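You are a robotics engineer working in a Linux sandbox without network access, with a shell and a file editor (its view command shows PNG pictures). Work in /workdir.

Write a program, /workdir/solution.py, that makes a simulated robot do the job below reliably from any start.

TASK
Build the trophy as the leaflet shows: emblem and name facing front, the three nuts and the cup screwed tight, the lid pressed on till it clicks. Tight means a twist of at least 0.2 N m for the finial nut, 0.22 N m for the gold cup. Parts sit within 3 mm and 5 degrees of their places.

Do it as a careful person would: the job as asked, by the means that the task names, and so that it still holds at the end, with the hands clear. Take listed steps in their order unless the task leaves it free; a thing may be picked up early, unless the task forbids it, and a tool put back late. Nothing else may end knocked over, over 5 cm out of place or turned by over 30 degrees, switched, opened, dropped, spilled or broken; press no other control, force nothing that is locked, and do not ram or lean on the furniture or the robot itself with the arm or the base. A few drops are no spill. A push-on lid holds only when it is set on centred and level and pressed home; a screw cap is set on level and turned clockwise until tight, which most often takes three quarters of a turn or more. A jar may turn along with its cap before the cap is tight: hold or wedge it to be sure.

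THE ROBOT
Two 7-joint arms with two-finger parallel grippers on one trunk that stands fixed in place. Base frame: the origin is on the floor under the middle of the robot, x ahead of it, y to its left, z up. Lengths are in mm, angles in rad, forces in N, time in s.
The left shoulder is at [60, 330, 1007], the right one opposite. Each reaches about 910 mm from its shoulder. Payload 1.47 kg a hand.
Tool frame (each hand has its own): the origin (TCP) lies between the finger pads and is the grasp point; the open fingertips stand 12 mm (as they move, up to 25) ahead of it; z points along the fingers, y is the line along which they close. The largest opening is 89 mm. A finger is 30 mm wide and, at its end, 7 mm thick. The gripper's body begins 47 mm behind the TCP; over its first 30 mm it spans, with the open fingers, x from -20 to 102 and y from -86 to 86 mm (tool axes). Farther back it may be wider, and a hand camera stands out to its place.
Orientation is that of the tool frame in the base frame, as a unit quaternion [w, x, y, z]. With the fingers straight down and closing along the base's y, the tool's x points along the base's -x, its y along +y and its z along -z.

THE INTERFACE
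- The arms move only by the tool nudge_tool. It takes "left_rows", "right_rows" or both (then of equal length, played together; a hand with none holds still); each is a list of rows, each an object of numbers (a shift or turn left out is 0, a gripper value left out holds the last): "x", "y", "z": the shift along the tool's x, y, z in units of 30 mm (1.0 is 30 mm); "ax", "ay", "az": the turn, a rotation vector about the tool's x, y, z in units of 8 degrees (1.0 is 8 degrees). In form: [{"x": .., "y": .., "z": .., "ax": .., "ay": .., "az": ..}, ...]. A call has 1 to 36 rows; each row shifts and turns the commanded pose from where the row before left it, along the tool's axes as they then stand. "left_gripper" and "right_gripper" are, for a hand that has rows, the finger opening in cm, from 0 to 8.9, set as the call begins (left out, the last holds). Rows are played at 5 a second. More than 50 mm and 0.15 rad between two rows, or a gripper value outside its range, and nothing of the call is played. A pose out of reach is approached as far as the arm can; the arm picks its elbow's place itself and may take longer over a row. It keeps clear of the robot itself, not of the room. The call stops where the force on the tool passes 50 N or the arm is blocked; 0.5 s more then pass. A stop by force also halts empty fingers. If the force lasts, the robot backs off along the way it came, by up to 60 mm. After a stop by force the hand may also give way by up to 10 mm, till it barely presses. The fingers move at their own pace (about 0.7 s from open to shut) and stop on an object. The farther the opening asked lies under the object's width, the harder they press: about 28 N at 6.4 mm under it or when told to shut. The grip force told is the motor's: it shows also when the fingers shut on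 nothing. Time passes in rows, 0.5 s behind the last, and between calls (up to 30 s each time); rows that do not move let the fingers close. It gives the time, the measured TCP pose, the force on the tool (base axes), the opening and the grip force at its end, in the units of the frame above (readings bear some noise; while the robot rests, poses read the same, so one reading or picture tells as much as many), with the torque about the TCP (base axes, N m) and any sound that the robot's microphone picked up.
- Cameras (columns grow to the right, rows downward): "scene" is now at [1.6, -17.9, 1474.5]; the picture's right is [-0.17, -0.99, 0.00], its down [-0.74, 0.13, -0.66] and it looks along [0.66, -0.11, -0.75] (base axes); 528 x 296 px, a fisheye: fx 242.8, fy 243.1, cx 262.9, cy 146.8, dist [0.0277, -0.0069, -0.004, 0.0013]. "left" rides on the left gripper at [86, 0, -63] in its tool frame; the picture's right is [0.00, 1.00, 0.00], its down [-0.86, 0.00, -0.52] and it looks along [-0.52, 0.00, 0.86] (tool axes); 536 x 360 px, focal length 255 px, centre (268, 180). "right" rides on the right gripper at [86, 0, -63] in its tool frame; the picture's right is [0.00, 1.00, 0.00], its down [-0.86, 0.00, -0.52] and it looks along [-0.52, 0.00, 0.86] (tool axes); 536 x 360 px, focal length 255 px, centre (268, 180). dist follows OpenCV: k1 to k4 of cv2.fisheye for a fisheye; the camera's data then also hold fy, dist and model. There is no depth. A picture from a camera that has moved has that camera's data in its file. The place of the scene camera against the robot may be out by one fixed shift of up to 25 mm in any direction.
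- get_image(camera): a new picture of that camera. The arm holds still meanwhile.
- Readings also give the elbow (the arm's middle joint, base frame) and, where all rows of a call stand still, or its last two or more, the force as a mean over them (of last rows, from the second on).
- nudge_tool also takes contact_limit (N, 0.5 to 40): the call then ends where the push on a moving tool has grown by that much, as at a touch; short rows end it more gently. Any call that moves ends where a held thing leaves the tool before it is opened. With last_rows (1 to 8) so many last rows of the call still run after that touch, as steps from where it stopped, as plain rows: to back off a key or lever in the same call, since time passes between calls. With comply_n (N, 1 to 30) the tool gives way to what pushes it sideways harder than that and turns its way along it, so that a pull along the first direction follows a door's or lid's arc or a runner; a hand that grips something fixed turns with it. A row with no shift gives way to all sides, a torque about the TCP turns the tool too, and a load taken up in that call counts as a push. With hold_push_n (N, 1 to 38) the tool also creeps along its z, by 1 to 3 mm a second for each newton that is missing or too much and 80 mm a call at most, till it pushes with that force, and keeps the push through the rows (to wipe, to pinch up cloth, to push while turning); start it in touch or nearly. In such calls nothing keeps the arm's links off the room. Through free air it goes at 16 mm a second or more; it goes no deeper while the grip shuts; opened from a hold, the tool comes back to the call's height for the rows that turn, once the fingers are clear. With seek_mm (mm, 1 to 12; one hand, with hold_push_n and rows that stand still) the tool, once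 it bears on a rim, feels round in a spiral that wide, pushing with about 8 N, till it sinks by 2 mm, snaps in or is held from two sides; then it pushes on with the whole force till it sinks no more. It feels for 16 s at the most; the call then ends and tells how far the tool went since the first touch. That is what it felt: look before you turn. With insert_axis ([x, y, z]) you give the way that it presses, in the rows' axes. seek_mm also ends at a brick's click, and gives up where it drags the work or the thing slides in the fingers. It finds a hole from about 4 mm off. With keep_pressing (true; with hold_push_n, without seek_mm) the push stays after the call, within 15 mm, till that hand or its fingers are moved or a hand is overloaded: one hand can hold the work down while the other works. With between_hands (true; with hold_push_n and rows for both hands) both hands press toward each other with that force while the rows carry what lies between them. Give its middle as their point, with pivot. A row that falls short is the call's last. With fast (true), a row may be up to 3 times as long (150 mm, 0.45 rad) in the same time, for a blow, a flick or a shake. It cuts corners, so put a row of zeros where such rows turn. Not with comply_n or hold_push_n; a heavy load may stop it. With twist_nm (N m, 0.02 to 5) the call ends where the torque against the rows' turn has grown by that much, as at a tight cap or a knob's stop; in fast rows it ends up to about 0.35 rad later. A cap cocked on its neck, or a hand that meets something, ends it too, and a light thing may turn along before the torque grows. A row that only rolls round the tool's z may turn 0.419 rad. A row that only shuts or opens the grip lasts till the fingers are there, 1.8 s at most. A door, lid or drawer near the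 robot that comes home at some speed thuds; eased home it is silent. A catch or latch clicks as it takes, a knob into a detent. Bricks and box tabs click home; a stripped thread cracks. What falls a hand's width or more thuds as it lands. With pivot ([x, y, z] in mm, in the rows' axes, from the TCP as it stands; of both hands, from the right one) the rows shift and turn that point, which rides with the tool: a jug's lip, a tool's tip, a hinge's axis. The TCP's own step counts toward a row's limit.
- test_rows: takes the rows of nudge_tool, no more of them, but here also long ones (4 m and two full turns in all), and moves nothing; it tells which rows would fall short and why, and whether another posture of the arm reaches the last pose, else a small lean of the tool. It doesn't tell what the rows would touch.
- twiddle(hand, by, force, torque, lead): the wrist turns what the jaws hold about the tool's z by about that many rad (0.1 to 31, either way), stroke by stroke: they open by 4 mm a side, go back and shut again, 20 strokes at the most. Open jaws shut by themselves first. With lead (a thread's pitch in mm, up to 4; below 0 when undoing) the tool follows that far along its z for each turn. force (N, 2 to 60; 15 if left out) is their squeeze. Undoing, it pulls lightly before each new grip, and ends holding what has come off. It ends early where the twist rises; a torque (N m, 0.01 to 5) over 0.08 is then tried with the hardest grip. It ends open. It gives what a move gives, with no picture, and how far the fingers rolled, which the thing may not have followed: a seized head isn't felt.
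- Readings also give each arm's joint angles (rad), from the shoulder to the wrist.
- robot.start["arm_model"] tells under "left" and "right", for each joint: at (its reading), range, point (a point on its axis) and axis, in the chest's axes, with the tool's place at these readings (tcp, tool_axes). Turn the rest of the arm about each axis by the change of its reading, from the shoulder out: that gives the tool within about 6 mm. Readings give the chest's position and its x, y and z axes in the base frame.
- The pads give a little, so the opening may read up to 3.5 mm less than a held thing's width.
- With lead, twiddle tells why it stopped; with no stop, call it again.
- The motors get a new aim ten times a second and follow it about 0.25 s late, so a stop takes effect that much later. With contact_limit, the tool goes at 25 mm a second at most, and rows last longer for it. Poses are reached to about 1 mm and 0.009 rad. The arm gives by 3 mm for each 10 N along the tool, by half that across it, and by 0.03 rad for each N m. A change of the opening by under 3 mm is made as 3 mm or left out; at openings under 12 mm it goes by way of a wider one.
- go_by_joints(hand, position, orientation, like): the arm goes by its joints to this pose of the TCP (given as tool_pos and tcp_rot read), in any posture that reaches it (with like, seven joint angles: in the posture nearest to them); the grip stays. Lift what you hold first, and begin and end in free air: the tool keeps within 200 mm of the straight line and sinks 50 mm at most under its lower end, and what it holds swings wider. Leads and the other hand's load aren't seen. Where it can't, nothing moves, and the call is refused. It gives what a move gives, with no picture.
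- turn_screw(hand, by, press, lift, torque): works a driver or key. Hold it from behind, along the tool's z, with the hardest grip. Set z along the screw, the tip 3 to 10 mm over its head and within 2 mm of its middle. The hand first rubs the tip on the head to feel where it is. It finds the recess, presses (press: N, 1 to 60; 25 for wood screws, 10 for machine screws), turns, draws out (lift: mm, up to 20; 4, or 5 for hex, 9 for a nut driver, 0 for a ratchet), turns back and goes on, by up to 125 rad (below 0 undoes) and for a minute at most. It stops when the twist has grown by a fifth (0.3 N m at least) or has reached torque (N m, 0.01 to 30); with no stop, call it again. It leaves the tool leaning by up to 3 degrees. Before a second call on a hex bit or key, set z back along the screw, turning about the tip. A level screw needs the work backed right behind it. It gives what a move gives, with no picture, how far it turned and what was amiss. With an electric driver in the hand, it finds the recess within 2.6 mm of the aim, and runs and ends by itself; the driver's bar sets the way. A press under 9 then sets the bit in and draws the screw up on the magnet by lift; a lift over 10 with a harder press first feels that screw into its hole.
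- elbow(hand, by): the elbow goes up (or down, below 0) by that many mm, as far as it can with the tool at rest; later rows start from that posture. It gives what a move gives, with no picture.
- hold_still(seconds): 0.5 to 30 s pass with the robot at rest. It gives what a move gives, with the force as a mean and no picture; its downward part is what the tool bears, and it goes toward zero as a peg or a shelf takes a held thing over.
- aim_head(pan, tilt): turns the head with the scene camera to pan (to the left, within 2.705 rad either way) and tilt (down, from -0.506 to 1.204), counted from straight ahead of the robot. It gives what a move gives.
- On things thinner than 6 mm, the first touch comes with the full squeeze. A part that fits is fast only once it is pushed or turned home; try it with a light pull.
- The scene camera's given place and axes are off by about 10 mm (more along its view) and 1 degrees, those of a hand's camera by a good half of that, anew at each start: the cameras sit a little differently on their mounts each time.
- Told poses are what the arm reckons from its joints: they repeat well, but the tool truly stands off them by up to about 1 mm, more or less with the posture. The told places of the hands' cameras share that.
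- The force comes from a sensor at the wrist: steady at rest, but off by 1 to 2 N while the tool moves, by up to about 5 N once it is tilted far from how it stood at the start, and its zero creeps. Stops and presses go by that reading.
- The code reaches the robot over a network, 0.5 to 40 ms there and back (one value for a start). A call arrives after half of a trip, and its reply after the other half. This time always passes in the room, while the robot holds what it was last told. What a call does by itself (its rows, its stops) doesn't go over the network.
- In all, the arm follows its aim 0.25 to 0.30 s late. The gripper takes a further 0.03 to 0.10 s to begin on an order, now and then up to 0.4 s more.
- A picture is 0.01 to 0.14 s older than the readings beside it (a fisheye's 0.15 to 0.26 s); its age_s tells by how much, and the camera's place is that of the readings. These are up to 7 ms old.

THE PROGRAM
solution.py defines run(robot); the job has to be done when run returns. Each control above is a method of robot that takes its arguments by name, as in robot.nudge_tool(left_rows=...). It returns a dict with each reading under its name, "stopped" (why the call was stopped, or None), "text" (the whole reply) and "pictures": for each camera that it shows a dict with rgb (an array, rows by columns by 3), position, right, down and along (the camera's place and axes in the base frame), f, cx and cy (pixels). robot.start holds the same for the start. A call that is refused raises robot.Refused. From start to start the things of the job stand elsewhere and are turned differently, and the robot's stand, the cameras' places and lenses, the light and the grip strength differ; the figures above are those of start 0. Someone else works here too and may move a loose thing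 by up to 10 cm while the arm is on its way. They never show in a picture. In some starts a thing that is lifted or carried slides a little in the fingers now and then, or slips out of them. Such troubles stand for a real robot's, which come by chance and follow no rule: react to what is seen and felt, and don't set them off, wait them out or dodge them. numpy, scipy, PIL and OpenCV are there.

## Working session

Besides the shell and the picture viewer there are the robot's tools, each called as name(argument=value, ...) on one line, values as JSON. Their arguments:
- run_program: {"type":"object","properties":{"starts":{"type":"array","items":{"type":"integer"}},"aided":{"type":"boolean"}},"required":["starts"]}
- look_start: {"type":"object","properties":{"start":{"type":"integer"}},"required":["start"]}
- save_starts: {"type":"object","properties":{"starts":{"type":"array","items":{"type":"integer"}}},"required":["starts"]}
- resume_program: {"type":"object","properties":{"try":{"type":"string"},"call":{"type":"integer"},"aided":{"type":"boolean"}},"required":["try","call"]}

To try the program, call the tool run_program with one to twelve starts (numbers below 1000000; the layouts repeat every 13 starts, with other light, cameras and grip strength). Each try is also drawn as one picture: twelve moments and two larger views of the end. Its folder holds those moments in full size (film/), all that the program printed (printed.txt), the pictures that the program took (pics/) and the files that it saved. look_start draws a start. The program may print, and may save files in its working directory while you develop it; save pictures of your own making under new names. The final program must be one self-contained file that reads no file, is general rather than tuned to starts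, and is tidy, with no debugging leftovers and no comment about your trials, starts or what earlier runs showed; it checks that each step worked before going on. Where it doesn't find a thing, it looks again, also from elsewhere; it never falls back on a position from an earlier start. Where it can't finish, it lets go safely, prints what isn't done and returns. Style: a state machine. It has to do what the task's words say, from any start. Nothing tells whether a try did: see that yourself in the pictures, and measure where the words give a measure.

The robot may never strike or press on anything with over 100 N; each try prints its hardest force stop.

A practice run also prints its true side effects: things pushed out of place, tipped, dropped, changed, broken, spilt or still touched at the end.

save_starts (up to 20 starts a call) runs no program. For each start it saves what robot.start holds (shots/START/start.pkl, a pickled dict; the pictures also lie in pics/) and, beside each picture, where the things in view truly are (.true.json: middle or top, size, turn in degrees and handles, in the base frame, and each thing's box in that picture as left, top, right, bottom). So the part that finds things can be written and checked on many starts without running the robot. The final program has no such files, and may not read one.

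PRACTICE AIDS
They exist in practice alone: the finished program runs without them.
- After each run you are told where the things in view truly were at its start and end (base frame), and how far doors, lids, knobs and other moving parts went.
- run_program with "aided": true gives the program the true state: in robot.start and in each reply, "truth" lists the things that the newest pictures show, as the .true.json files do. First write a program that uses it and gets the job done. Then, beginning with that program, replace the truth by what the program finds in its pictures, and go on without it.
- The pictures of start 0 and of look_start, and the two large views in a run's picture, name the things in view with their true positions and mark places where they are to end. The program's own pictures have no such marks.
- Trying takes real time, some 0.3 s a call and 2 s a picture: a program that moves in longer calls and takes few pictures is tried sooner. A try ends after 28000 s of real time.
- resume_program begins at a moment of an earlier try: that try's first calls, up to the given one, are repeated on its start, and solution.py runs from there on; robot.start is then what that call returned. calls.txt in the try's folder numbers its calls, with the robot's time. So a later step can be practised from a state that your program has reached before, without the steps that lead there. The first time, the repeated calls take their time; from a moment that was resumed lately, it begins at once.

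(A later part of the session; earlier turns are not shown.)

```bash
cd /workdir && cat src/d_arm.py src/e_plan.py
```

```text
# ---------------------------------------------------------------- the arms

class Trouble(Exception):
    """A step went wrong, in a way that a fresh look and another try may mend."""


def pointing(azimuth, tilt=0):
    """Tool axes: fingers down, the camera toward the azimuth, the fingertips swung toward it by the tilt."""
    return turn(Z, azimuth) @ turn(Y, -tilt) @ np.diag([1.0, -1, -1])


def azimuth_of(pose):
    return wrap(bearing(pose.R[:, 1]) + 90)


def between(a, b, share):
    """A pose on the way from a to b; the wrist never rolls through the back, where its joint ends."""
    first, last = azimuth_of(a), azimuth_of(b)
    A, B = turn(Z, -first) @ a.R, turn(Z, -last) @ b.R
    rest = A @ Rotation.from_rotvec(share * rotvec(A.T @ B)).as_matrix()
    return Pose(a.p + share * (b.p - a.p), turn(Z, first + share * (last - first)) @ rest)


def hand_boxes(opening):
    """The hand as boxes in the tool's frame (middles, half sizes); y counts as its absolute value."""
    half, tip = opening / 2, fingertip(opening)
    spans = np.array([[(-16, 16), (half, half + 8), (tip - 15, tip)],
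                      [(-16, 16), (half, half + 14), (tip - 38, tip - 15)],
                      [(-16, 16), (half, half + 26), (tip - 52, tip - 38)],
                      [(-16, 16), (half, half + 38), (tip - 60, tip - 52)],
                      [(-15, 15), (half, half + 44), (tip - 66, tip - 60)],
                      [(-15, 15), (half, half + 50), (tip - 100, tip - 66)],
                      [(-20, 20), (-53, 53), (-77, -47)],
                      [(20, 106), (-16, 16), (-100, -47)],
                      [(-40, 40), (-53, 53), (-260, -77)]])
    return spans.mean(2), np.diff(spans, axis=2)[..., 0] / 2


def clearance(tool, opening, points):
    """The least distance from the hand to the points."""
    local = tool.inverse(points)
    local = local[(abs(local[:, :2]) < 135).all(1) & (local[:, 2] < 55)]
    local[:, 1] = abs(local[:, 1])
    middles, halves = hand_boxes(opening)
    beyond = abs(local[:, None] - middles) - halves
    distances = np.linalg.norm(np.maximum(beyond, 0), axis=2) + np.minimum(beyond.max(2), 0)
    return distances.min(initial=25)


class Arm:
    """One arm: its readings, the pose it was last told, its camera and what it holds."""

    POSTURE = [0, -0.2, 0, 2.0, 0, 1.2, 0]
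    UPPER, FORE, SPAN = 297.6, 351.2, 638  # the two long links, and the most that the wrist gets from the shoulder

    def __init__(self, robot, name):
        self.robot, self.name, self.side = robot, name, 1 if name == 'left' else -1
        self.shoulder = np.array([60, 330 * self.side, 1007])
        self.rest = Pose((440, 330 * self.side, 1040), pointing(0))
        self.mount = Mount()
        self.load = None  # the held thing, with its pose in the tool's frame
        self.gripped = 0  # the opening on it
        self.read(robot.start)
        self.aim = self.pose

    def read(self, reply):
        w, x, y, z = reply[self.name + '_tcp_rot']
        self.pose = Pose(reply[self.name + '_tool_pos'], Rotation.from_quat([x, y, z, w]).as_matrix())
        self.opening = reply[self.name + '_width']
        self.force, self.moment = np.array(reply[self.name + '_force']), np.array(reply[self.name + '_moment'])
        self.stopped, self.text = reply['stopped'] or '', reply['text']

    def look(self):
        return View(self.robot.get_image(camera=self.name)['pictures'][self.name], self.mount, self.pose, self.opening)

    @property
    def held(self):
        return Thing(self.load.shape, self.pose @ self.load.pose)

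    def wrist(self, pose):
        """Where the wrist stands from the shoulder, for a pose of the tool."""
        along, out = pose.R[:, 2], (pose.p - self.shoulder) * (1, 1, 0)
        across = out - (out @ along) * along
        return pose.p - 246.6 * along - 76 * across / np.linalg.norm(across) - self.shoulder

    def radial(self, point):
        return bearing(point - self.shoulder)

    def azimuths(self, point):
        """The least and the greatest azimuth to which the wrist rolls at a point."""
        return max(self.radial(point) - 148, -167), min(self.radial(point) + 148, 167)

    def slack(self, pose):
        """How far (mm) a pose lies inside the arm's reach, with the wrist kept bent the usual way."""
        wrist = self.wrist(pose)
        span = np.linalg.norm(wrist)
        drop = math.acos(np.clip((self.FORE ** 2 + span ** 2 - self.UPPER ** 2) / (2 * self.FORE * span), -1, 1))
        drop += math.radians(12.75) - math.atan2(wrist[2], flat(wrist))
        under = -math.sin(drop) * wrist * (1, 1, 0) / flat(wrist) - math.cos(drop) * Z
        bend = math.degrees(math.asin(np.clip(pose.R[:, 2] @ under, -1, 1)))
        least, most = self.azimuths(pose.p)
        return min(self.SPAN - span, 3 * (bend - 8)) if least <= azimuth_of(pose) <= most else -1

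    def within_reach(self, pose):
        """The pose, drawn toward the shoulder as far as it has to be."""
        wrist = self.wrist(pose)
        excess = flat(wrist) - math.sqrt(max(self.SPAN ** 2 - wrist[2] ** 2, 0))
        return pose.shifted(-max(excess, 0) * wrist * (1, 1, 0) / flat(wrist))

    def play(self, poses, grip=None, **options):
        """Plays one row for each pose; says whether all were played."""
        if grip is not None:
            options[self.name + '_gripper'] = float(np.clip(grip, 0, 89)) / 10
        for first in range(0, len(poses), 36):
            rows = []
            for pose in poses[first:first + 36]:
                step = self.aim.inverse @ pose
                values = (*step.p / 30, *rotvec(step.R) / math.radians(8))
                rows.append(dict(zip(('x', 'y', 'z', 'ax', 'ay', 'az'), map(float, values))))
                self.aim = pose
            self.read(self.robot.nudge_tool(**{self.name + '_rows': rows}, **options))
            if "on the row's line" in self.stopped:
                self.aim = Pose((*self.aim.p[:2], self.pose.p[2]), self.aim.R)
            elif self.stopped or 'hold_push_n' in options:
                self.aim = self.pose
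            if self.load and abs(self.opening - self.gripped) > 3.5:
                name, self.load = self.load.shape.name, None
                raise Trouble(f'the {name} left the fingers')
            if self.stopped:
                return False
        return True

    def line(self, goal, step, start=None):
        """Poses from the start to the goal, at most a step (mm) apart."""
        start = start or self.aim
        swing = abs(azimuth_of(goal) - azimuth_of(start))
        bend = math.degrees(np.linalg.norm(rotvec(between(start, goal, 0.01).R.T @ start.R))) * 100
        count = math.ceil(max(np.linalg.norm(goal.p - start.p) / step, max(swing, bend) / 7.5, 1))
        return [between(start, goal, (i + 1) / count) for i in range(count)]

    def follow(self, poses, grip=None):
        """Goes through free air."""
        played = self.play(poses, grip)
        off = np.linalg.norm(self.pose.p - self.aim.p) + 100 * np.linalg.norm(rotvec(self.aim.R.T @ self.pose.R))
        if not played or off > 12:
            raise Trouble(f'the {self.name} arm did not get where it was sent: {self.stopped or "out of reach"}')
        self.aim = between(self.aim, self.pose, 0.3)

    def move(self, goal, step=15):
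        self.follow(self.line(goal, step))

    def settle(self, goal, within=0.6):
        """Goes to a pose nearby and takes out what the joints' friction leaves over."""
        self.move(goal, step=12)
        for _ in range(3):
            miss, skew = goal.p - self.pose.p, rotvec(goal.R @ self.pose.R.T)
            if flat(miss) < within and np.linalg.norm(skew) < 0.01:
                break
            self.play([self.aim.twisted(0.7 * miss, 0.5 * skew, self.aim.p)])

    def lower(self, by, force, step=2.5):
        """Goes straight down till it has gone so far or meets the force; says whether it met it."""
        return not self.play(self.line(self.aim.shifted(-by * Z), step), contact_limit=force)

    def nudge(self, by):
        self.play([self.aim.shifted(by)])

    def spin(self, degrees, sink=0, grip=None, **options):
        """Rolls the upright hand, once its fingers are at the new opening; says whether it rolled all the way."""
        start, shares = self.aim, np.linspace(0, 1, math.ceil(abs(degrees) / 23.5) + 1)[1:]
        poses = [Pose(start.p - share * sink * Z, turn(Z, share * degrees) @ start.R) for share in shares]
        return self.play([start] * (0 if grip is None else 3) + poses, grip, **options)

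        self.play([self.aim], opening)

    def twiddle(self, **options):
        self.read(self.robot.twiddle(hand=self.name, **options))
        self.aim = self.pose

    def go_by_joints(self, pose):
        x, y, z, w = map(float, Rotation.from_matrix(pose.R).as_quat())
        self.read(self.robot.go_by_joints(hand=self.name, position=pose.p.tolist(), orientation=[w, x, y, z],
                                          like=self.POSTURE))
        self.aim = self.pose


# ---------------------------------------------------------------- the leaflet

class Grip:
    """A way to hold a part: its width there, the fingertips' height on it, and how the hand may stand to it.

    `bearings` are the hand's azimuths against the part's own axes, None if any will do.
    `square` tells that the fingers turn the part square to themselves; `play` is how far they open to let go.
    """

    def __init__(self, width, low, tilts, bearings=None, square=False, play=10):
        self.width, self.low, self.tilts, self.bearings, self.square, self.play = width, low, tilts, bearings, square, play
        self.opening = width + 18

    def tool(self, part, azimuth, tilt):
        back, R = np.clip(tilt / 3.5, -8, 8), pointing(azimuth, tilt)
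        height = self.low + (16 - abs(back)) * abs(math.sin(math.radians(tilt)))
        return Pose(part.p + height * Z - R @ (-back, 0, fingertip(self.width)), R)

    def tilted(self, tilts):
        return Grip(self.width, self.low, tilts, self.bearings, self.square, self.play)


MILD, ANY = (0, 8, 16, 24, 32), (0, 8, 16, 24, 32, 40, 44, 48, -12, -24)
GRIPS = {PLATE: Grip(4.2, 16, [0], (-90, 90), square=True), MEDALLION: Grip(9, 48, [0], (-90, 90), square=True, play=6),
         RING: Grip(35, 1.5, MILD), GREEN_COLUMN: Grip(26, 44, MILD), BLUE_COLUMN: Grip(26, 44, MILD),
         DECK: Grip(33.5, 11, MILD), NUT: Grip(25.7, 3, [0]), STEM: Grip(30.8, 1.5, MILD), COLLAR: Grip(29, 1.5, MILD),
         CUP: Grip(60.8, 45, [0], [*range(60, 121, 15), *range(-120, -59, 15)], play=17),
         LID: Grip(14.6, 18.5, MILD)}
SHIFTING_GRIPS = {shape: grip.tilted(ANY) for shape, grip in GRIPS.items() if shape is not PLATE}
SHIFTING_GRIPS[MEDALLION] = Grip(42, 26, ANY, (0, 180), square=True)
SHIFTING_GRIPS[CUP] = Grip(60.8, 50, ANY, [*range(45, 136, 9), *range(-135, -44, 9)])


class Step:
    """One part to fit. `seat` is its place on the base; `entry` is how far above that it meets its rod, slot or thread.

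    `drop` is how far above the seat the hand has to stop; `yaws` are the turns at which the part may be set on.
    """

    def __init__(self, where, shape, seat, entry, drop=0, yaws=range(-165, 166, 15), finish='set'):
        self.name, self.shape, self.seat = f'{where} {shape.name}'.strip(), shape, np.array(seat, float)
        self.entry, self.drop, self.yaws, self.finish = entry, drop, yaws, finish


def on_rods(tier, shapes, height, **details):
    return [Step(f'{tier} {where}'.strip(), shape, rod + height * Z, ROD_TOP - height, **details)
            for where, shape, rod in zip(('rear', 'right', 'left'), shapes, RODS)]


STEPS = [Step('', PLATE, (SLOT_X, 0, SLAB_TOP), 7.5, yaws=[0]),
         Step('', MEDALLION, (0, 0, SLAB_TOP), 7.5, drop=1.5, yaws=[0]),
         *on_rods('lower', [RING] * 3, SLAB_TOP, drop=48),
         *on_rods('', [GREEN_COLUMN, BLUE_COLUMN, BLUE_COLUMN], 41),
         *on_rods('upper', [RING] * 3, 111),
         Step('', DECK, 123 * Z, 18, yaws=(0, 120, -120)),
         *on_rods('', [NUT] * 3, 132.5, drop=8.5, yaws=[160], finish='screw'),
         Step('', STEM, 147.5 * Z, 43.5),
         Step('', COLLAR, 173.3 * Z, 17.7),
         Step('', CUP, 183 * Z, 8, drop=8, yaws=[34], finish='screw'),
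         Step('', LID, 244.2 * Z, 4.8, finish='press')]


# ---------------------------------------------------------------- planning

WORK = np.array([635, -56, 0])  # where the base is within an upright hand's reach, and still wholly on the table
FRONT, RIGHT, LEFT = 546, -630, 590  # the table's edges
PICK_HOVER, SEAT_HOVER = 55, 10


class Bench:
    """What is known of the table: the base with the parts fitted to it, the loose things, the leaflet behind."""

    def __init__(self):
        self.table, self.base, self.fitted, self.loose = 740, None, [], []
        self.deck_shift = np.zeros(3)  # the deck has some play on the rods
        self.ys = np.arange(-60, 520, 12)
        self.back = np.full(len(self.ys), 765.0)  # up to this x, the table is known to be free of the leaflet

    def seat(self, step, yaw=0):
        on_deck = step.seat[2] > 120 and flat(step.seat) < 1
        return (self.base.pose @ upright(step.seat, yaw)).shifted(self.deck_shift * on_deck)

    @property
    def trophy(self):
        return [self.base] + [Thing(step.shape, self.seat(step)) for step in self.fitted] if self.base else []

    def solids(self, things=None):
        return [points for thing in (self.trophy + self.loose if things is None else things) for points in thing.solids]

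    def obstacles(self, without=None):
        leaflet = [np.c_[self.back + 0.55 * h, self.ys, np.full(len(self.ys), self.table + h)] for h in range(0, 300, 12)]
        return np.vstack(leaflet + [thing.skin for thing in self.trophy + self.loose if thing is not without])

    def wanted(self):
        """How many things of each kind should still be loose."""
        counts = {kind: count - sum(step.shape is kind.part.shape for step in self.fitted) for kind, count in KIT.items()}
        counts[HOLDER], counts[BASE] = 1 - counts[FULL_HOLDER], int(not self.fitted)
        return {kind: count for kind, count in counts.items() if count}

    def take_stock(self, found):
        """Takes over what a survey has found; a known thing that it missed is kept."""
        known, self.loose = self.loose + [self.base] * bool(self.base), []
        found = [thing for thing in found if FRONT < thing.pose.p[0] < 1000 and RIGHT < thing.pose.p[1] < LEFT]
        missed = [thing for thing in known if all(flat(thing.middle - other.middle) > 20 for other in found)]
        for kind, count in self.wanted().items():
            things = [thing for thing in found + missed if thing.shape is kind][:count]
            if kind is not BASE:
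                self.loose += things
            elif things:
                self.base = things[0]
        for x, y, _ in (thing.pose.p for thing in self.loose):
            self.back = np.maximum(self.back, x + 25 - 0.35 * abs(self.ys - y))

    def missing(self):
        things = self.loose + [self.base] * bool(self.base)
        return [kind for kind, count in self.wanted().items() if sum(thing.shape is kind for thing in things) < count]

    def spares(self, shape):
        return [thing for thing in self.loose if thing.part.shape is shape]

    def zone(self, centre, radius):
        """A round patch of the table, short of the leaflet."""
        points = lathe((radius, self.table), at=centre * (1, 1, 0))
        points[:, 0] = np.minimum(points[:, 0], np.interp(points[:, 1], self.ys, self.back, left=2000))
        return points

    @property
    def base_placed(self):
        return bool(self.fitted) or (flat(self.base.pose.p - WORK) < 3 and abs(self.base.pose.yaw) < 3)

    def sweep(self):
        """The corners of the base where it stands and at the work place."""
        corners = box((-88, 82), (-81, 81), [0])
        return np.vstack([self.base.pose(corners), corners + WORK + self.table * Z])

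    def sweep_gap(self, points):
        sides = ConvexHull(self.sweep()[:, :2]).equations
        return (points[..., :2] @ sides[:, :2].T + sides[:, 2]).max(-1)

    def in_the_way(self):
        """The loose things that the base would push, or that would be hard to take once the trophy stands beside them."""
        return [thing for thing in self.loose if self.sweep_gap(thing.skin).min() < (-2 if thing.shape is DECK else 10)
                or flat(thing.pose.p - WORK) < 138]

    def free_spots(self, thing, arm):
        """Places for a thing that leave room round it and that the arm reaches with an upright hand, the best first."""
        radius = thing.shape.radius
        spots = box(np.arange(FRONT, 780, 10), np.arange(RIGHT, 500, 10), [self.table])
        gaps = cKDTree(self.obstacles(thing)[:, :2]).query(spots[:, :2])[0]
        gaps = np.min([gaps, spots[:, 0] - FRONT, spots[:, 1] - RIGHT], 0) - radius
        merits = np.minimum(gaps, 45) - 0.05 * np.linalg.norm(spots - thing.pose.p, axis=1)
        apart = (np.linalg.norm((spots - WORK)[:, :2], axis=1) > 150 + radius) & (self.sweep_gap(spots) > 35 + radius)
        for i in np.argsort(-merits):
            if apart[i] and gaps[i] > 15 and arm.slack(Pose(spots[i] + 150 * Z, pointing(0))) > 15:
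                yield spots[i]

    def route(self, arm, goal, opening):
        """The lowest clear way to a pose, as the poses of its rise and those of the rest."""
        points = self.obstacles()
        tree = cKDTree(points) if arm.load else None
        hanging = arm.load.skin if arm.load else box((-16, 16), (-50, 50), [25])

        def gap(poses, width):
            gaps = [clearance(pose, width, points) for pose in poses]
            gaps += [tree.query(pose(hanging), distance_upper_bound=25)[0].min() for pose in poses if tree]
            return min(gaps, default=25)

        best, tried = (4, None), None
        for height in range(85, 400, 15):
            lifts = [max(self.table + height - end(hanging)[:, 2].min(), 0) for end in (arm.aim, goal)]
            if lifts == tried:
                continue
            tried, first, last = lifts, arm.aim.shifted(lifts[0] * Z), goal.shifted(lifts[1] * Z)
            rise, over, fall = ([arm.within_reach(pose) for pose in arm.line(b, step, a)] if needed else []
                                for a, b, step, needed in ((arm.aim, first, 22, lifts[0]), (first, last, 30, True),
                                                           (last, goal, 22, lifts[1])))
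            least = min(gap(over, max(opening, arm.opening)), gap(rise, arm.opening) + 9, gap(fall, opening) + 9)
            if least > best[0]:
                best = least, (rise, over + fall)
            if least > 12:
                break
        if best[1] is None:
            raise Trouble(f'there is no clear way for the {arm.name} hand')
        return best[1]


class Plan:
    """How an arm takes a thing, and where it takes it: to a step's seat or to a spot on the table."""

    def __init__(self, arm, thing, grip, azimuth, tilt):
        self.arm, self.thing, self.grip, self.tilt = arm, thing, grip, tilt
        self.bearing = wrap(azimuth - thing.part.pose.yaw) if thing.part.shape.period else 0
        self.azimuth, self.step, self.place = azimuth, None, None
        self.hold = self.tool.inverse @ self.part

    @property
    def part(self):
        """The part's pose where it stands; a round one counts as facing the hand's way."""
        part = self.thing.part
        return part.pose if part.shape.period else upright(part.pose.p, self.azimuth)

    @property
    def tool(self):
        return self.grip.tool(self.part, self.part.yaw + self.bearing, self.tilt)


def picks(bench, arms, things, grip):
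    """The ways to take one of the things: those with ample room first, and among them the easiest."""
    options = []
    for thing, arm, tilt in itertools.product(things, arms, grip.tilts):
        part = thing.part.pose
        for azimuth in [wrap(part.yaw + b) for b in grip.bearings] if grip.bearings else range(-165, 166, 15):
            tool = grip.tool(part, azimuth, tilt)
            slack = min(arm.slack(tool), arm.slack(tool.shifted(PICK_HOVER * Z)))
            if slack > 1:
                effort = (abs(tilt) + 0.08 * abs(azimuth - arm.radial(part.p)) + max(12 - slack, 0)
                          + 0.05 * abs(part.p[1] - arm.shoulder[1]) + 0.1 * flat(part.p - WORK))
                options.append((effort, (arm, thing, grip, azimuth, tilt), tool))
    obstacles = {thing: bench.obstacles(thing) for thing in things}
    tight = []
    for _, option, tool in sorted(options, key=lambda entry: entry[0]):
        gap = min(clearance(tool.shifted(h * Z), grip.opening, obstacles[option[1]]) for h in (0, 28, PICK_HOVER))
        if gap > 13:
            yield Plan(*option)
        elif gap > 3:
            tight.append((gap, option))
    for _, option in sorted(tight, key=lambda entry: -entry[0]):
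        yield Plan(*option)


def landing(arm, hold, opening, places, heights, obstacles):
    """The best of these poses for a held part that has to pass through the heights above it; None if none will do."""
    best = -np.inf, None
    for place in places:
        tools = [(place @ hold.inverse).shifted(h * Z) for h in heights]
        slack = min(map(arm.slack, tools))
        if slack > 0:
            gap = min(clearance(tool, opening, obstacles) for tool in tools)
            merit = min(gap, 12) + min(slack, 12) / 2 - 0.03 * abs(azimuth_of(tools[0]) - arm.radial(place.p))
            if gap > 1 and merit > best[0]:
                best = merit, place
    return best[1]


def plan_step(bench, arms, step):
    """A plan that takes a spare part straight to the step's seat; None if there is none."""
    grip, failed = GRIPS[step.shape], set()
    seats = [bench.seat(step, yaw) for yaw in step.yaws]
    for plan in picks(bench, arms, bench.spares(step.shape), grip):
        stance = plan.arm, plan.tilt, round(plan.bearing)
        if stance in failed or (step.finish == 'screw' and plan.hold.inverse.yaw + step.yaws[0] < 0):
            continue
        plan.step, plan.place = step, landing(plan.arm, plan.hold, grip.width + grip.play, seats,
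                                              (step.drop, step.entry + SEAT_HOVER), bench.obstacles(plan.thing))
        if plan.place:
            return plan
        failed.add(stance)
    return None


def spot_for(bench, arms, arm, thing, hold, opening):
    """Where an arm can set down a part that it holds so, handy for its own step; None if there is no such place."""
    shape = thing.part.shape
    home = arms[1] if shape in (DECK, NUT, STEM, COLLAR, CUP, LID) else arms[0]
    yaws = range(-30, 31, 15) if shape is MEDALLION else range(-180, 180, 20)
    obstacles = bench.obstacles(thing)
    for spot in itertools.islice(bench.free_spots(thing, home), 60):
        place = landing(arm, hold, opening, [upright(spot, yaw) for yaw in yaws], (0, PICK_HOVER), obstacles)
        if place:
            return place
    return None


def plan_shift(bench, arms, things):
    """A plan that sets one of the things down at a handier place; None if there is none."""
    for thing in things:
        grip, failed = SHIFTING_GRIPS.get(thing.part.shape), set()
        for plan in picks(bench, arms, [thing], grip) if grip else ():
            if (plan.arm, plan.tilt) not in failed:
                plan.place = spot_for(bench, arms, plan.arm, thing, plan.hold, grip.opening)
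                if plan.place:
                    return plan
                failed.add((plan.arm, plan.tilt))
    return None
```

```bash
cd /workdir && cat src/f_job.py; cat my/dev.py my/half.py
```

```text
# ---------------------------------------------------------------- the job

# Views for the left hand, as (place, azimuth, tilt); the right hand takes their mirror images.
SURVEY = [((720, 400, 1010), 5, 31), ((720, 140, 1010), -15, 25), ((640, 230, 930), -85, 12),
          ((640, 260, 930), 70, 12), ((780, 280, 930), 0, 34), ((690, 300, 930), 0, 0)]
SEARCH = [((620, 480, 960), 0, 10), ((770, 470, 950), 20, 34), ((560, 300, 960), 0, 0), ((580, 130, 950), -30, 5),
          ((760, 120, 950), -40, 34), ((560, 170, 930), -70, 30)]
PITCH = 1.25
TIGHT = 0.3  # N m; the leaflet asks for 0.2 on the nuts and 0.22 on the cup
MOST_SETBACKS = 25


class Builder:
    """The state machine: each state does one piece of the job, checks it, and returns the next state."""

    def __init__(self, robot):
        self.robot, self.bench = robot, Bench()
        self.arms = Arm(robot, 'left'), Arm(robot, 'right')
        self.arm = self.arms[0]  # the one at work; the other one rests
        self.plan = None
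        self.seated = self.fastened = False  # how far the present step's part has got
        self.located_by = None  # the arm whose camera last placed the base
        self.fresh = False  # nothing has been moved since the last survey
        self.setbacks = self.searches = 0

    def run(self, state=None):
        state = state or self.ready
        while state:
            try:
                state = state()
            except (Trouble, self.robot.Refused) as trouble:
                print('Setback:', trouble)
                self.setbacks += 1
                state = self.recover if self.setbacks < MOST_SETBACKS else self.give_up

    @property
    def step(self):
        return STEPS[len(self.bench.fitted)]

    # ------------------------------------------------------------ moving and looking

    def use(self, arm):
        if arm is not self.arm:
            self.travel(self.arm.rest)
            self.arm = arm
        return arm

    def travel(self, goal, opening=None):
        arm = self.arm
        rise, rest = self.bench.route(arm, goal, opening or arm.opening)
        if opening and rise:
            arm.follow(rise)
            rise = []
        arm.follow(rise + rest, opening)

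    def look_from(self, pose):
        """A picture from this pose, or from as near above it as there is room."""
        obstacles = self.bench.obstacles()
        poses = (self.arm.within_reach(pose.shifted(lift * Z)) for lift in range(0, 300, 15))
        self.travel(next((p for p in poses if clearance(p, 89, obstacles) > 20), self.arm.rest), 89)
        return self.arm.look()

    def locate(self, extra=()):
        """Places the base anew, by a look from above it. Returns that view."""
        arm, bench = self.arm, self.bench
        base, *parts = bench.trophy + list(extra)
        top = max(thing.skin[:, 2].max() for thing in [base] + parts)
        view = self.look_from(Pose((*base.pose.p[:2], top + 60), pointing(arm.radial(base.pose.p), 17)))
        guide = next((part for part in parts if part.shape is DECK), base)
        trial = Thing(guide.shape, guide.pose)
        above = [part for part in parts if part is not guide and part.middle[2] > guide.pose.p[2]]
        (share, seen), = fit([view], [trial], [freedom(x=5, y=5, rz=4 * (guide is base))], spans=(10, 6, 3, 2),
                             covers=bench.solids(above))
        if share < 0.45 or seen < 40:
            raise Trouble(f'the {guide.shape.name} is not where it was')
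        if guide is base:
            base.pose = trial.pose
        else:
            shift = (trial.pose.p - base.pose.p) * (1, 1, 0)
            bench.deck_shift = shift / max(flat(shift), 1)
            base.pose = base.pose.shifted(shift - bench.deck_shift)
        self.located_by = arm
        return view

    def check_zone(self, view, zone, known):
        if not self.fresh and strays(view, zone, self.bench.solids() + known):
            raise Trouble('something has been put in the way')

    def check_hold(self):
        """Looks at the held part; says whether it still sits in the fingers as it was taken."""
        arm, seen = self.arm, self.arm.held
        view, before = arm.look(), seen.pose
        (share, _), = fit([view], [seen], [freedom(x=3, z=3, ry=4, axes=arm.pose.R)], spans=(10, 6, 3, 2))
        slid = share > 0.5 and (flat(seen.pose.p - before.p) > 2.5 or abs(seen.pose.lean - before.lean) > 4)
        if slid:
            arm.load.pose = arm.pose.inverse @ seen.pose
        return not slid

    def above_place(self):
        return self.arm.held.pose.p[2] - self.plan.place.p[2]

    def over_place(self, height):
        """The tool's pose that holds the part at this height above its place."""
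        return (self.plan.place @ self.arm.load.pose.inverse).shifted(height * Z)

    def let_go(self, opening, lift):
        arm = self.arm
        arm.load = None
        arm.set_grip(opening)
        arm.move(arm.within_reach(arm.aim.shifted(lift * Z)))

    # ------------------------------------------------------------ states: finding out what to do

    def ready(self):
        for arm in self.arms:
            arm.go_by_joints(arm.rest)
        return self.take_stock

    def take_stock(self):
        """Looks over the table with both hands' cameras, and from more places while something is missing."""
        bench, views = self.bench, {arm: [] for arm in self.arms}
        covers = bench.solids(bench.trophy + self.on_seat()) if bench.fitted else ()
        for stations in SURVEY, SEARCH:
            for arm in sorted(self.arms, key=lambda a: a is not self.arm):
                self.use(arm)
                views[arm] += [self.look_from(Pose((x, y * arm.side, z), pointing(azimuth * arm.side, tilt)))
                               for (x, y, z), azimuth, tilt in stations]
                if not arm.mount.known:
                    bench.table = calibrate(views[arm], bench.table) or bench.table
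            if all(arm.mount.known for arm in self.arms):
                bench.take_stock(survey(sum(views.values(), []), bench.wanted(), bench.table, covers))
                if not set(bench.missing()) - {thing.shape for thing in self.on_seat()}:
                    break
        if bench.base is None:
            raise Trouble('the base is not to be seen')
        self.fresh, self.located_by = True, None
        return self.inspect

    def on_seat(self):
        """The present step's part at its seat, if it has been left there."""
        return [Thing(self.step.shape, self.bench.seat(self.step, self.plan.place.yaw - self.bench.base.pose.yaw))
                ] if self.seated else []

    def inspect(self):
        """Looks at the trophy; a step counts as done when its part is seen at its seat."""
        bench = self.bench
        if self.seated:
            view = self.locate(self.on_seat())
            part, = self.on_seat()
            if not shows(view, part):
                if not self.fresh:
                    raise Trouble(f'the {self.step.name} is not to be seen at its seat')
                self.seated = self.step.shape in [kind.part.shape for kind in bench.missing()]
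        if self.seated and not self.fastened:
            return self.regrip
        if self.seated:
            print('Fitted:', self.step.name)
            bench.fitted.append(self.step)
        self.seated = self.fastened = False
        return self.choose if len(bench.fitted) < len(STEPS) else self.park

    def choose(self):
        """Decides what comes next: making room, bringing the base near, or the leaflet's next step."""
        bench, step = self.bench, self.step
        if not bench.base_placed:
            self.plan = plan_shift(bench, self.arms, bench.in_the_way())
            return self.fetch if self.plan else self.drag
        spares = bench.spares(step.shape)
        if not spares:
            self.searches += 1
            if self.searches > 2:
                print(f'The {step.name} is not to be found.')
                return self.give_up
            return self.take_stock
        neighbours = [thing for thing in bench.loose if thing not in spares and flat(thing.middle - spares[0].middle) < 130]
        self.plan = plan_step(bench, self.arms, step) or plan_shift(bench, self.arms, spares + neighbours)
        if not self.plan:
            raise Trouble(f'there is no way to take the {step.name}')
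        if self.plan.step and self.located_by is not self.use(self.plan.arm):
            self.locate()
        return self.fetch

    # ------------------------------------------------------------ states: handling

    def drag(self):
        """Draws the base to the work place by the frame of its slot."""
        arm, bench = self.use(self.arms[1]), self.bench
        self.check_zone(self.locate(), bench.sweep(), [])
        base = bench.base
        tool = base.pose @ Pose((SLOT_X, 0, SLAB_TOP + 1 + fingertip(15)), pointing(-90))
        self.travel(tool.shifted(25 * Z), 32)
        if not shows(arm.look(), base):
            raise Trouble('the base has been moved')
        tool = base.pose @ Pose((SLOT_X, 0, SLAB_TOP + 1 + fingertip(15)), pointing(-90))
        arm.move(tool.shifted(20 * Z))
        arm.lower(20, 6, 4)
        if arm.pose.p[2] > tool.p[2] + 3:
            raise Trouble('the fingers met something above the slot')
        arm.set_grip(5)
        if abs(arm.opening - 14) > 4:
            raise Trouble('the fingers missed the slot')
        hold = arm.pose.inverse @ base.pose
        way = (WORK - base.pose.p) * (1, 1.2, 0)  # the pads creep along the frame
        goal = upright(base.pose.p + way) @ hold.inverse
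        self.fresh = False
        arm.play(arm.line(goal, 6))
        for _ in range(2):
            arm.nudge((goal.p - arm.pose.p) * (1, 1, 0))
        arm.nudge(arm.pose.p - arm.aim.p)
        base.pose = upright((*WORK[:2], bench.table)).shifted((arm.pose.p - goal.p) * (1, 1, 0))
        self.let_go(32, 25)
        self.locate()
        return self.choose

    def fetch(self):
        """Takes the planned thing off the table."""
        plan, bench = self.plan, self.bench
        arm, thing, grip = self.use(plan.arm), plan.thing, plan.grip
        self.travel(plan.tool.shifted(PICK_HOVER * Z), grip.opening)
        view = arm.look()
        if not shows(view, thing):
            bench.loose.remove(thing)
            raise Trouble(f'the {thing.shape.name} is not where it was')
        self.check_zone(view, bench.zone(thing.pose.p, thing.shape.radius + 45), [])
        tool, self.fresh = plan.tool, False
        arm.move(tool.shifted(40 * Z))
        arm.lower(arm.pose.p[2] - tool.p[2], 5, 5)
        if arm.pose.p[2] > tool.p[2] + 3:
            raise Trouble(f'the fingers met something on their way down to the {thing.shape.name}')
        arm.set_grip(grip.width - 8)
        if abs(arm.opening - grip.width) > 2.8:
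            bench.loose.remove(thing)
            raise Trouble(f'the fingers missed the {thing.shape.name}')
        hold = arm.pose.inverse @ plan.part
        arm.load = Thing(thing.part.shape, Pose(hold.p * (1, 0, 1), plan.hold.R if grip.square else hold.R))
        arm.gripped = arm.opening
        bench.loose.remove(thing)
        if thing.shape is FULL_HOLDER:
            bench.loose.append(Thing(HOLDER, thing.pose))
        arm.move(arm.aim.shifted(40 * Z))
        return self.offer if plan.step else self.set_down

    def set_down(self):
        """Stands the held part on the table."""
        arm, bench, plan = self.arm, self.bench, self.plan
        self.travel(self.over_place(PICK_HOVER))
        self.check_hold()
        arm.move(self.over_place(PICK_HOVER - 10))
        if not arm.lower(PICK_HOVER, 4, 4) or self.above_place() > 9:
            raise Trouble(f'the {arm.load.shape.name} did not come to stand on the table')
        thing = Thing(arm.load.shape, upright((*arm.held.pose.p[:2], bench.table), arm.held.pose.yaw))
        bench.loose.append(thing)
        self.let_go(plan.grip.opening, PICK_HOVER)
        if not shows(arm.look(), thing):
            bench.loose.remove(thing)
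            raise Trouble(f'the {thing.shape.name} does not stand where it was set down')
        return self.choose

    def offer(self):
        """Brings the held part over its seat."""
        plan, step = self.plan, self.plan.step
        plan.place = self.bench.seat(step, min(step.yaws, key=lambda yaw: abs(wrap(
            yaw + self.bench.base.pose.yaw - plan.place.yaw))))
        self.travel(self.over_place(step.entry + SEAT_HOVER))
        if not self.check_hold():
            raise Trouble(f'the {step.name} has slid in the fingers')
        self.arm.settle(self.over_place(step.entry + 3))
        return {'set': self.slide_on, 'screw': self.start_thread, 'press': self.press}[step.finish]

    def slide_on(self):
        """Lets the part down into its slot or over its rod, feeling for the way where it meets a rim."""
        arm, step, grip = self.arm, self.plan.step, self.plan.grip
        arm.lower(8, 5, 1.5)
        for _ in range(8):
            if self.above_place() > step.entry - 3:
                arm.play([arm.aim], hold_push_n=8, seek_mm=4, insert_axis=(arm.aim.R.T @ -Z).tolist())
                if self.above_place() > step.entry - 3:
                    break
            if self.above_place() > step.drop + 0.8:
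                arm.nudge(0.3 * arm.force * (1, 1, 0))
                arm.lower(self.above_place() - step.drop + 2 * (not step.drop), 6, 3)
            if self.above_place() < step.drop + 1.5:
                self.seated = self.fastened = True
                self.let_go(grip.width + grip.play, step.entry + SEAT_HOVER - self.above_place())
                return self.inspect
        raise Trouble(f'the {step.name} does not go on')

    def start_thread(self):
        """Sets the part on its thread and turns it till a light pull shows that the thread has taken."""
        arm, step = self.arm, self.plan.step
        for offset in [(0, 0)] + [2.2 * turn(Z, angle)[:2, 0] for angle in (0, 180, 90, 270)]:
            if flat(offset):
                arm.settle(self.over_place(step.entry + 3).shifted((*offset, 0)))
            weight = arm.force[2]
            arm.lower(12, 4, 1)
            arm.nudge(-1.5 * Z)
            stroke = min(azimuth_of(arm.aim) - arm.azimuths(arm.aim.p)[0], 280)
            arm.spin(-stroke, stroke / 360 * PITCH)
            arm.nudge(5.5 * Z)
            if arm.force[2] < weight - 2.5:
                arm.nudge(-4 * Z)
                arm.load, self.seated = None, True
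                return self.wind
            arm.nudge(2 * Z)
            arm.spin(stroke)
        raise Trouble(f'the thread of the {step.name} does not take')

    def wind(self):
        """Runs the part down its thread, stroke by stroke, till the twist rises."""
        arm, step, grip = self.arm, self.plan.step, self.plan.grip
        for _ in range(14):
            start = arm.aim
            if step.shape is CUP:  # the fingers go back over its handles
                stroke, up = 180, start.shifted(22 * Z)
                back = [Pose(up.p, turn(Z, angle) @ up.R) for angle in np.linspace(0, stroke, 9)]
                arm.play([start] * 3 + back + [back[-1].shifted(-22 * Z)], grip.width + grip.play)
            else:
                stroke = arm.azimuths(start.p)[1] - 4 - azimuth_of(start)
                arm.spin(stroke, grip=grip.width + 8)
            if not arm.spin(-stroke, stroke / 360 * PITCH, grip.width - 20, twist_nm=0.13):
                break
        return self.tighten

    def tighten(self):
        """Turns the part on till the wrist feels the twist that is asked for, and checks that it is down."""
        arm, step, grip = self.arm, self.plan.step, self.plan.grip
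        if step.shape is CUP:
            arm.set_grip(grip.width + 8)
            zero = arm.moment[2]
            arm.set_grip(grip.width - 20)
            for _ in range(40):
                if arm.moment[2] - zero >= TIGHT:
                    self.fastened = True
                    break
                arm.spin(-1.5)
        else:
            for _ in range(3):
                arm.twiddle(by=2, force=25, torque=TIGHT + 0.02, lead=PITCH)
                self.fastened = 'torque asked for' in arm.stopped
                if self.fastened:
                    break
        height = (arm.pose @ self.plan.hold).p[2] - self.plan.place.p[2]
        self.let_go(grip.width + grip.play, step.entry + SEAT_HOVER)
        if not self.fastened or height > 4:
            self.fastened = False
            raise Trouble(f'the {step.name} is not screwed down tight')
        return self.inspect

    def press(self):
        """Sets the lid on and presses it straight down till it clicks."""
        arm, step, grip = self.arm, self.plan.step, self.plan.grip
        weight = arm.force * 1
        arm.lower(12, 5, 1)
        touch = arm.aim
        while not self.fastened and arm.force[2] - weight[2] < 40 and touch.p[2] - arm.aim.p[2] < 45:
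            arm.nudge(0.3 * (arm.force - weight) * (1, 1, 0) - 4 * Z)
            self.fastened = 'snap' in arm.text or 'click' in arm.text
        arm.play(arm.line(Pose((*touch.p[:2], arm.pose.p[2]), touch.R), 12))
        if not self.fastened:
            raise Trouble('the lid does not click')
        self.seated = True
        self.let_go(grip.width + grip.play, 25)
        return self.inspect

    def regrip(self):
        """Takes hold again of a part that sits on its thread and is not yet tight."""
        plan = self.plan
        arm, grip = self.use(plan.arm), plan.grip
        part, = self.on_seat()
        azimuth = -120
        if part.shape is CUP:
            view = self.locate([part])
            turned = [Thing(CUP, upright(part.pose.p, yaw)) for yaw in range(0, 180, 5)]
            yaw = max(turned, key=lambda cup: coverage(view, cup, view.hidden())).pose.yaw
            azimuth = wrap(yaw + 90 + 30, 180) - 30
        tool = grip.tool(part.pose.shifted(2 * Z), azimuth, 0)
        self.travel(tool.shifted(20 * Z), grip.width + grip.play)
        if arm.lower(20, 5, 4):
            raise Trouble(f'the fingers do not get down beside the {plan.step.name}')
        return self.wind

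    # ------------------------------------------------------------ states: mending and ending

    def recover(self):
        """Gets the hand clear and empty, and then looks at everything anew."""
        arm, bench, plan = self.arm, self.bench, self.plan
        if arm.load:
            if plan.step and flat(arm.held.pose.p - plan.place.p) < 30:
                arm.move(arm.aim.shifted(max(plan.step.entry + SEAT_HOVER - self.above_place(), 0) * Z))
            plan.step, self.located_by = None, None
            plan.place = spot_for(bench, self.arms, arm, arm.held, arm.load.pose, plan.grip.opening)
            if not plan.place:
                raise Trouble(f'there is no room to set down the {arm.load.shape.name}')
            return self.set_down
        arm.set_grip(arm.opening + 10)
        return self.take_stock

    def park(self):
        self.travel(self.arm.rest)
        print('The trophy is built.')

    def give_up(self):
        """Lets go where nothing falls far, and tells what is left."""
        arm = self.arm
        print('Not done:', ', '.join(step.name for step in STEPS[len(self.bench.fitted):]))
        try:
            if arm.load:
                arm.lower(arm.held.pose.p[2] - self.bench.table + 5, 4, 5)
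                self.let_go(arm.opening + 12, PICK_HOVER)
            self.travel(arm.rest)
        except (Trouble, self.robot.Refused) as trouble:
            print('The hand stays where it is:', trouble)


def run(robot):
    Builder(robot).run()


# ---------------------------------------------------------------- development only
import pickle, os, re, time, io
class Logged:
    def __init__(s, robot, n=0):
        s._r = robot; s.n = n; s.start = robot.start; s.Refused = robot.Refused; s.last = {k: v for k, v in robot.start.items() if k not in ('pictures', 'arm_model')}; s.f = open('log.txt', 'a'); s.truth = None
    def note(s, *a): print(*a, file=s.f, flush=True)
    def __getattr__(s, name):
        def call(**kw):
            try: r = getattr(s._r, name)(**kw)
            except s.Refused as e: s.n += 1; s.note(s.n, 'REFUSED', name, e); raise
            s.n += 1
            if name == 'get_image':
                pic = dict(r['pictures'][kw['camera']]); s.truth = r.get('truth')
                pickle.dump((pic, s.truth, s.last), open('p%04d_%s.pkl' % (s.n, kw['camera']), 'wb')); s.note(s.n, 'picture', kw['camera'])
            elif 'left_tool_pos' in r:
                s.last = {k: v for k, v in r.items() if k != 'pictures'}
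                h = kw.get('hand') or ('left' if 'left_rows' in kw else 'right')
                o = {k: (len(v) if k.endswith('rows') else v if isinstance(v, (bool, str)) else np.round(v, 2).tolist()) for k, v in kw.items() if k not in ('hand', 'orientation', 'like', 'insert_axis')}
                s.note(s.n, name[:2], h[0], ' '.join('%s=%s' % (k.replace(h + '_', '')[:5], v) for k, v in o.items()), '>', r[h + '_tool_pos'], 'F', r[h + '_force'], 'Mz', r[h + '_moment'][2], 'w', r[h + '_width'], 't', r['t'], words(r))
            return r
        return call
def words(r):
    t = ' '.join(l for l in r['text'].split('\n') if not re.match(r'(\w+ joints allow a turn about the tool.s z of|\w+_mean force|t|left_\w+|right_\w+|left_joint angles|right_joint angles|chest \w+|head pan, tilt|truth):', l))
    t = re.sub(r"stopped in row (\d+) \(\w+ hand\): the force on the tool changed by as much as was asked; the commanded pose now lies on the row's line, as far along as the tool got", r'TOUCH\1', t)
    return t.replace('; the commanded pose is now the measured one', '')[:300]
def _known():
    k = {n: v for n, v in globals().items() if isinstance(v, (type, Shape))}
    k.update({'step%d' % i: v for i, v in enumerate(STEPS)}); k.update({'grip ' + sh.name: v for sh, v in GRIPS.items()}); k.update({'shift ' + sh.name: v for sh, v in SHIFTING_GRIPS.items()})
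    k.update({'shape ' + v.name: v for v in globals().get('LYING', [])})
    return k
def dump_state(b, state):
    ids = {id(v): n for n, v in _known().items() if not isinstance(v, type) or v.__module__ == __name__}; ids[id(b.robot)] = 'robot'
    class P(pickle.Pickler):
        def persistent_id(s, o): return ids.get(id(o))
    with open('s%04d_%s.pkl' % (b.robot.n, state), 'wb') as f: P(f).dump((b.robot.n, state, b.__dict__))
def load_state(f, robot):
    k = _known(); k['robot'] = robot
    class U(pickle.Unpickler):
        def persistent_load(s, n): return k[n]
    return U(open(f, 'rb')).load()
LOG = [None]
_fit = fit
def fit(views, things, *a, **k):
    before = [t.pose for t in things]; out = _fit(views, things, *a, **k)
    import sys; who = sys._getframe(1).f_code.co_name
    if LOG[0] and who in ('locate', 'shows', 'check_hold'):
        t = things[0]; tr = [o for o in (LOG[0].truth or []) if np.linalg.norm(np.array(o['centre']) - t.middle) < 25]
        LOG[0].note('   ', who, t.shape.name, '%.2f/%d' % out[0], 'at', t.middle.round(1), 'yaw %.1f lean %.1f' % (t.pose.yaw, t.pose.lean), 'moved', (t.pose.p - before[0].p).round(1), [(o['centre'], o['yaw'], o['tilt']) for o in tr[:1]] or '')
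    return out
STATES = 'ready take_stock inspect choose drag fetch set_down offer slide_on start_thread wind tighten press regrip recover park give_up'.split()
def _wrap(name):
    f = getattr(Builder, name)
    def g(self):
        r = self.robot; p = self.plan
        if name in ('choose', 'recover', 'offer', 'inspect', 'tighten', 'take_stock'): dump_state(self, name)
        r.note('==', name, '[%d]' % len(self.bench.fitted), *(('%s %s %s az %.0f tilt %d -> %s' % (p.arm.name, p.thing.shape.name, p.thing.pose.p[:2].round(), p.azimuth, p.tilt, p.step.name if p.step else p.place.p[:2].round()),) if name == 'fetch' else ()), '' if name not in ('choose',) else 'real %.0f' % (time.time() - T0))
        if name == 'choose' and HOOK: 
            alt = HOOK(self)
            if alt is not True: return alt
        try: nxt = f(self)
        except Trouble as e: r.note('!! TROUBLE', e); raise
        if name == 'take_stock': r.note('   stock', self.bench.table, [(t.shape.name, *t.pose.p[:2].round().astype(int).tolist()) for t in self.bench.loose], 'missing', [k.name for k in self.bench.missing()])
        return nxt
    setattr(Builder, name, g)
for _n in STATES:
    if hasattr(Builder, _n): _wrap(_n)
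T0 = time.time(); HOOK = None; RESUME = None
def run(robot):
    r = LOG[0] = Logged(robot); b = Builder(r); state = None
    if RESUME:
        r.n, name, d = load_state(RESUME, r); b.__dict__.update(d); state = getattr(b, name)
    b.run(state)
    r.note('END real %.0f cpu %.0f' % (time.time() - T0, time.process_time()))
def HOOK(b):
    if len(b.bench.fitted) < 12: return True
    if not getattr(b, 'cupped', 0) and not plan_step(b.bench, b.arms, STEPS[17]):
        b.cupped = 1; b.plan = plan_shift(b.bench, b.arms, b.bench.spares(CUP))
        if b.plan: return b.fetch
    return b.park
```

View /workdir/start0/pics/000_scene.png

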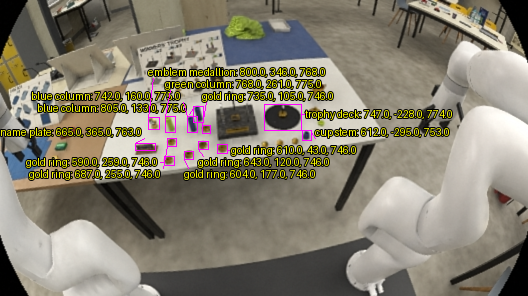

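```bash
cd /workdir && nproc && free -g | head -2 && grep -h "check_hold\|TROUBLE" runs/023_start18/log.txt | cut -c1-200 | head -50; ls runs/023_start18 | head -20; ls runs/023_start18 | wc -l
```

```text
2
               total        used        free      shared  buff/cache   available
Mem:               3           0           3           0           0           3
    check_hold ring 0.99/70 at [695.1 469.2 799.1] yaw 40.2 lean 1.3 moved [-1.6 -1.3 -1.9] [([697.0, 471.0, 801.0], -12.0, 0)]
    check_hold nut 0.94/50 at [ 595.5 -220.2  807.8] yaw 19.9 lean 2.1 moved [-1.2 -0.4 -0.8] [([596.0, -220.0, 809.0], -88.0, 0)]
    check_hold nut 1.00/51 at [ 694.8 -340.5  806.6] yaw 0.1 lean 2.2 moved [-1.4 -0.  -0.8] [([696.0, -340.0, 808.0], -129.0, 0)]
    check_hold name plate 0.63/51 at [560.6 -52.3 804.4] yaw -0.9 lean 0.4 moved [0.  2.3 1. ] [([561.0, -54.0, 804.0], -91.0, 0)]
    check_hold medallion 0.46/56 at [633.8 -55.9 814.9] yaw -0.5 lean 0.7 moved [-0.  -0.4  1. ] [([634.0, -54.0, 814.0], -90.0, 1)]
    check_hold ring 0.89/75 at [694.4 -56.5 896.9] yaw -30.7 lean 1.8 moved [ 0.9 -0.5 -0.1] [([694.0, -56.0, 897.0], -125.0, 0)]
    check_hold ring 0.94/68 at [ 607.8 -106.9  898.6] yaw -30.4 lean 4.5 moved [ 1.3 -0.8  0.9] [([607.0, -106.0, 899.0], -98.0, 0)]
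!! TROUBLE the lower right ring has slid in the fingers
    check_hold ring 0.99/68 at [654.  120.5 798.5] yaw -20.2 lean 0.4 moved [-1.9  0.7 -2. ] [([655.0, 120.0, 801.0], -88.0, 5)]
    check_hold ring 0.96/67 at [ 606.9 -105.7  897.6] yaw -30.6 lean 4.7 moved [ 1.1 -0.6  0.2] [([606.0, -105.0, 897.0], -105.0, 0)]
!! TROUBLE the lower right ring has slid in the fingers
    check_hold ring 0.99/68 at [653.9 120.2 798.4] yaw -19.9 lean 0.3 moved [-2.3  0.8 -2.1] [([656.0, 120.0, 801.0], -94.0, 5)]
    check_hold ring 0.94/70 at [ 606.6 -106.4  897.9] yaw -30.5 lean 4.8 moved [ 1.4 -0.8  0.5] [([606.0, -106.0, 898.0], -108.0, 0)]
!! TROUBLE the lower right ring has slid in the fingers
    check_hold ring 0.99/70 at [654.4 120.5 799.3] yaw -20.1 lean 0.7 moved [-2.2  0.8 -2.4] [([655.0, 120.0, 801.0], -98.0, 5)]
!! TROUBLE the ring left the fingers
    check_hold ring 0.93/73 at [ 606.3 -105.6  896.5] yaw -30.6 lean 4.6 moved [ 0.3 -0.2 -0. ] [([606.0, -105.0, 897.0], -50.0, 0)]
!! TROUBLE the lower right ring has slid in the fingers
!! TROUBLE the ring left the fingers
    check_hold ring 0.91/68 at [ 606.  -105.3  895. ] yaw -30.3 lean 0.9 moved [-1.2  0.7 -1.7] [([607.0, -105.0, 897.0], -173.0, 180)]
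    check_hold ring 1.00/70 at [605.9  -4.7 894.2] yaw -30.5 lean 2.8 moved [-1.   0.6 -2. ] [([607.0, -5.0, 896.0], -45.0, 0)]
    check_hold green column 0.90/78 at [693.2 -56.3 922.6] yaw -30.4 lean 1.5 moved [ 0.3 -0.2 -2.1] [([693.0, -56.0, 925.0], -131.0, 0)]
    check_hold blue column 0.96/81 at [ 605.  -104.5  924.5] yaw -45.2 lean 1.3 moved [ 0.4 -0.4 -0.8] [([605.0, -104.0, 925.0], -89.0, 0)]
    check_hold blue column 1.00/84 at [604.9  -4.6 925.5] yaw -30.4 lean 0.7 moved [ 0.  -0.  -0.9] [([605.0, -4.0, 927.0], -88.0, 0)]
    check_hold ring 0.99/72 at [687.6 -53.3 889.5] yaw -30.2 lean 9.0 moved [-4.   2.3 -6.5] [([693.0, -56.0, 896.0], -61.0, 0)]
!! TROUBLE the upper rear ring has slid in the fingers
    check_hold ring 1.00/72 at [691.1 108.7 802.7] yaw -20.0 lean 5.7 moved [ 3.7 -1.3  2.3] [([693.0, 108.0, 806.0], -51.0, 9)]
    check_hold ring 0.57/70 at [693.9 -56.4 896.6] yaw -30.1 lean 2.4 moved [ 1.  -0.6  0.6] [([693.0, -56.0, 896.0], -67.0, 0)]
    check_hold ring 0.94/66 at [ 606.7 -106.1  895.1] yaw -45.0 lean 4.1 moved [ 0.2 -0.2 -0.5] [([607.0, -106.0, 896.0], -82.0, 0)]
    check_hold ring 1.00/70 at [603.8  -4.4 893.5] yaw -30.2 lean 2.6 moved [-1.2  0.7 -2.1] [([606.0, -5.0, 896.0], -87.0, 1)]
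    check_hold deck 0.77/183 at [635.2 -53.1 925.4] yaw -0.4 lean 0.1 moved [ 0.   0.  -0.1] [([635.0, -53.0, 926.0], -90.0, 0)]
    check_hold cup 0.88/165 at [ 666.4 -539.5  826.2] yaw -120.0 lean 1.3 moved [-0.3  0.9 -1.7] 
calls.txt
film
film.png
log.txt
p0004_left.pkl
p0006_left.pkl
p0008_left.pkl
p0010_left.pkl
p0012_left.pkl
p0014_left.pkl
p0017_right.pkl
p0019_right.pkl
p0021_right.pkl
p0023_right.pkl
p0025_right.pkl
p0027_right.pkl
p0030_left.pkl
p0036_left.pkl
p0041_left.pkl
p0044_right.pkl
188
```

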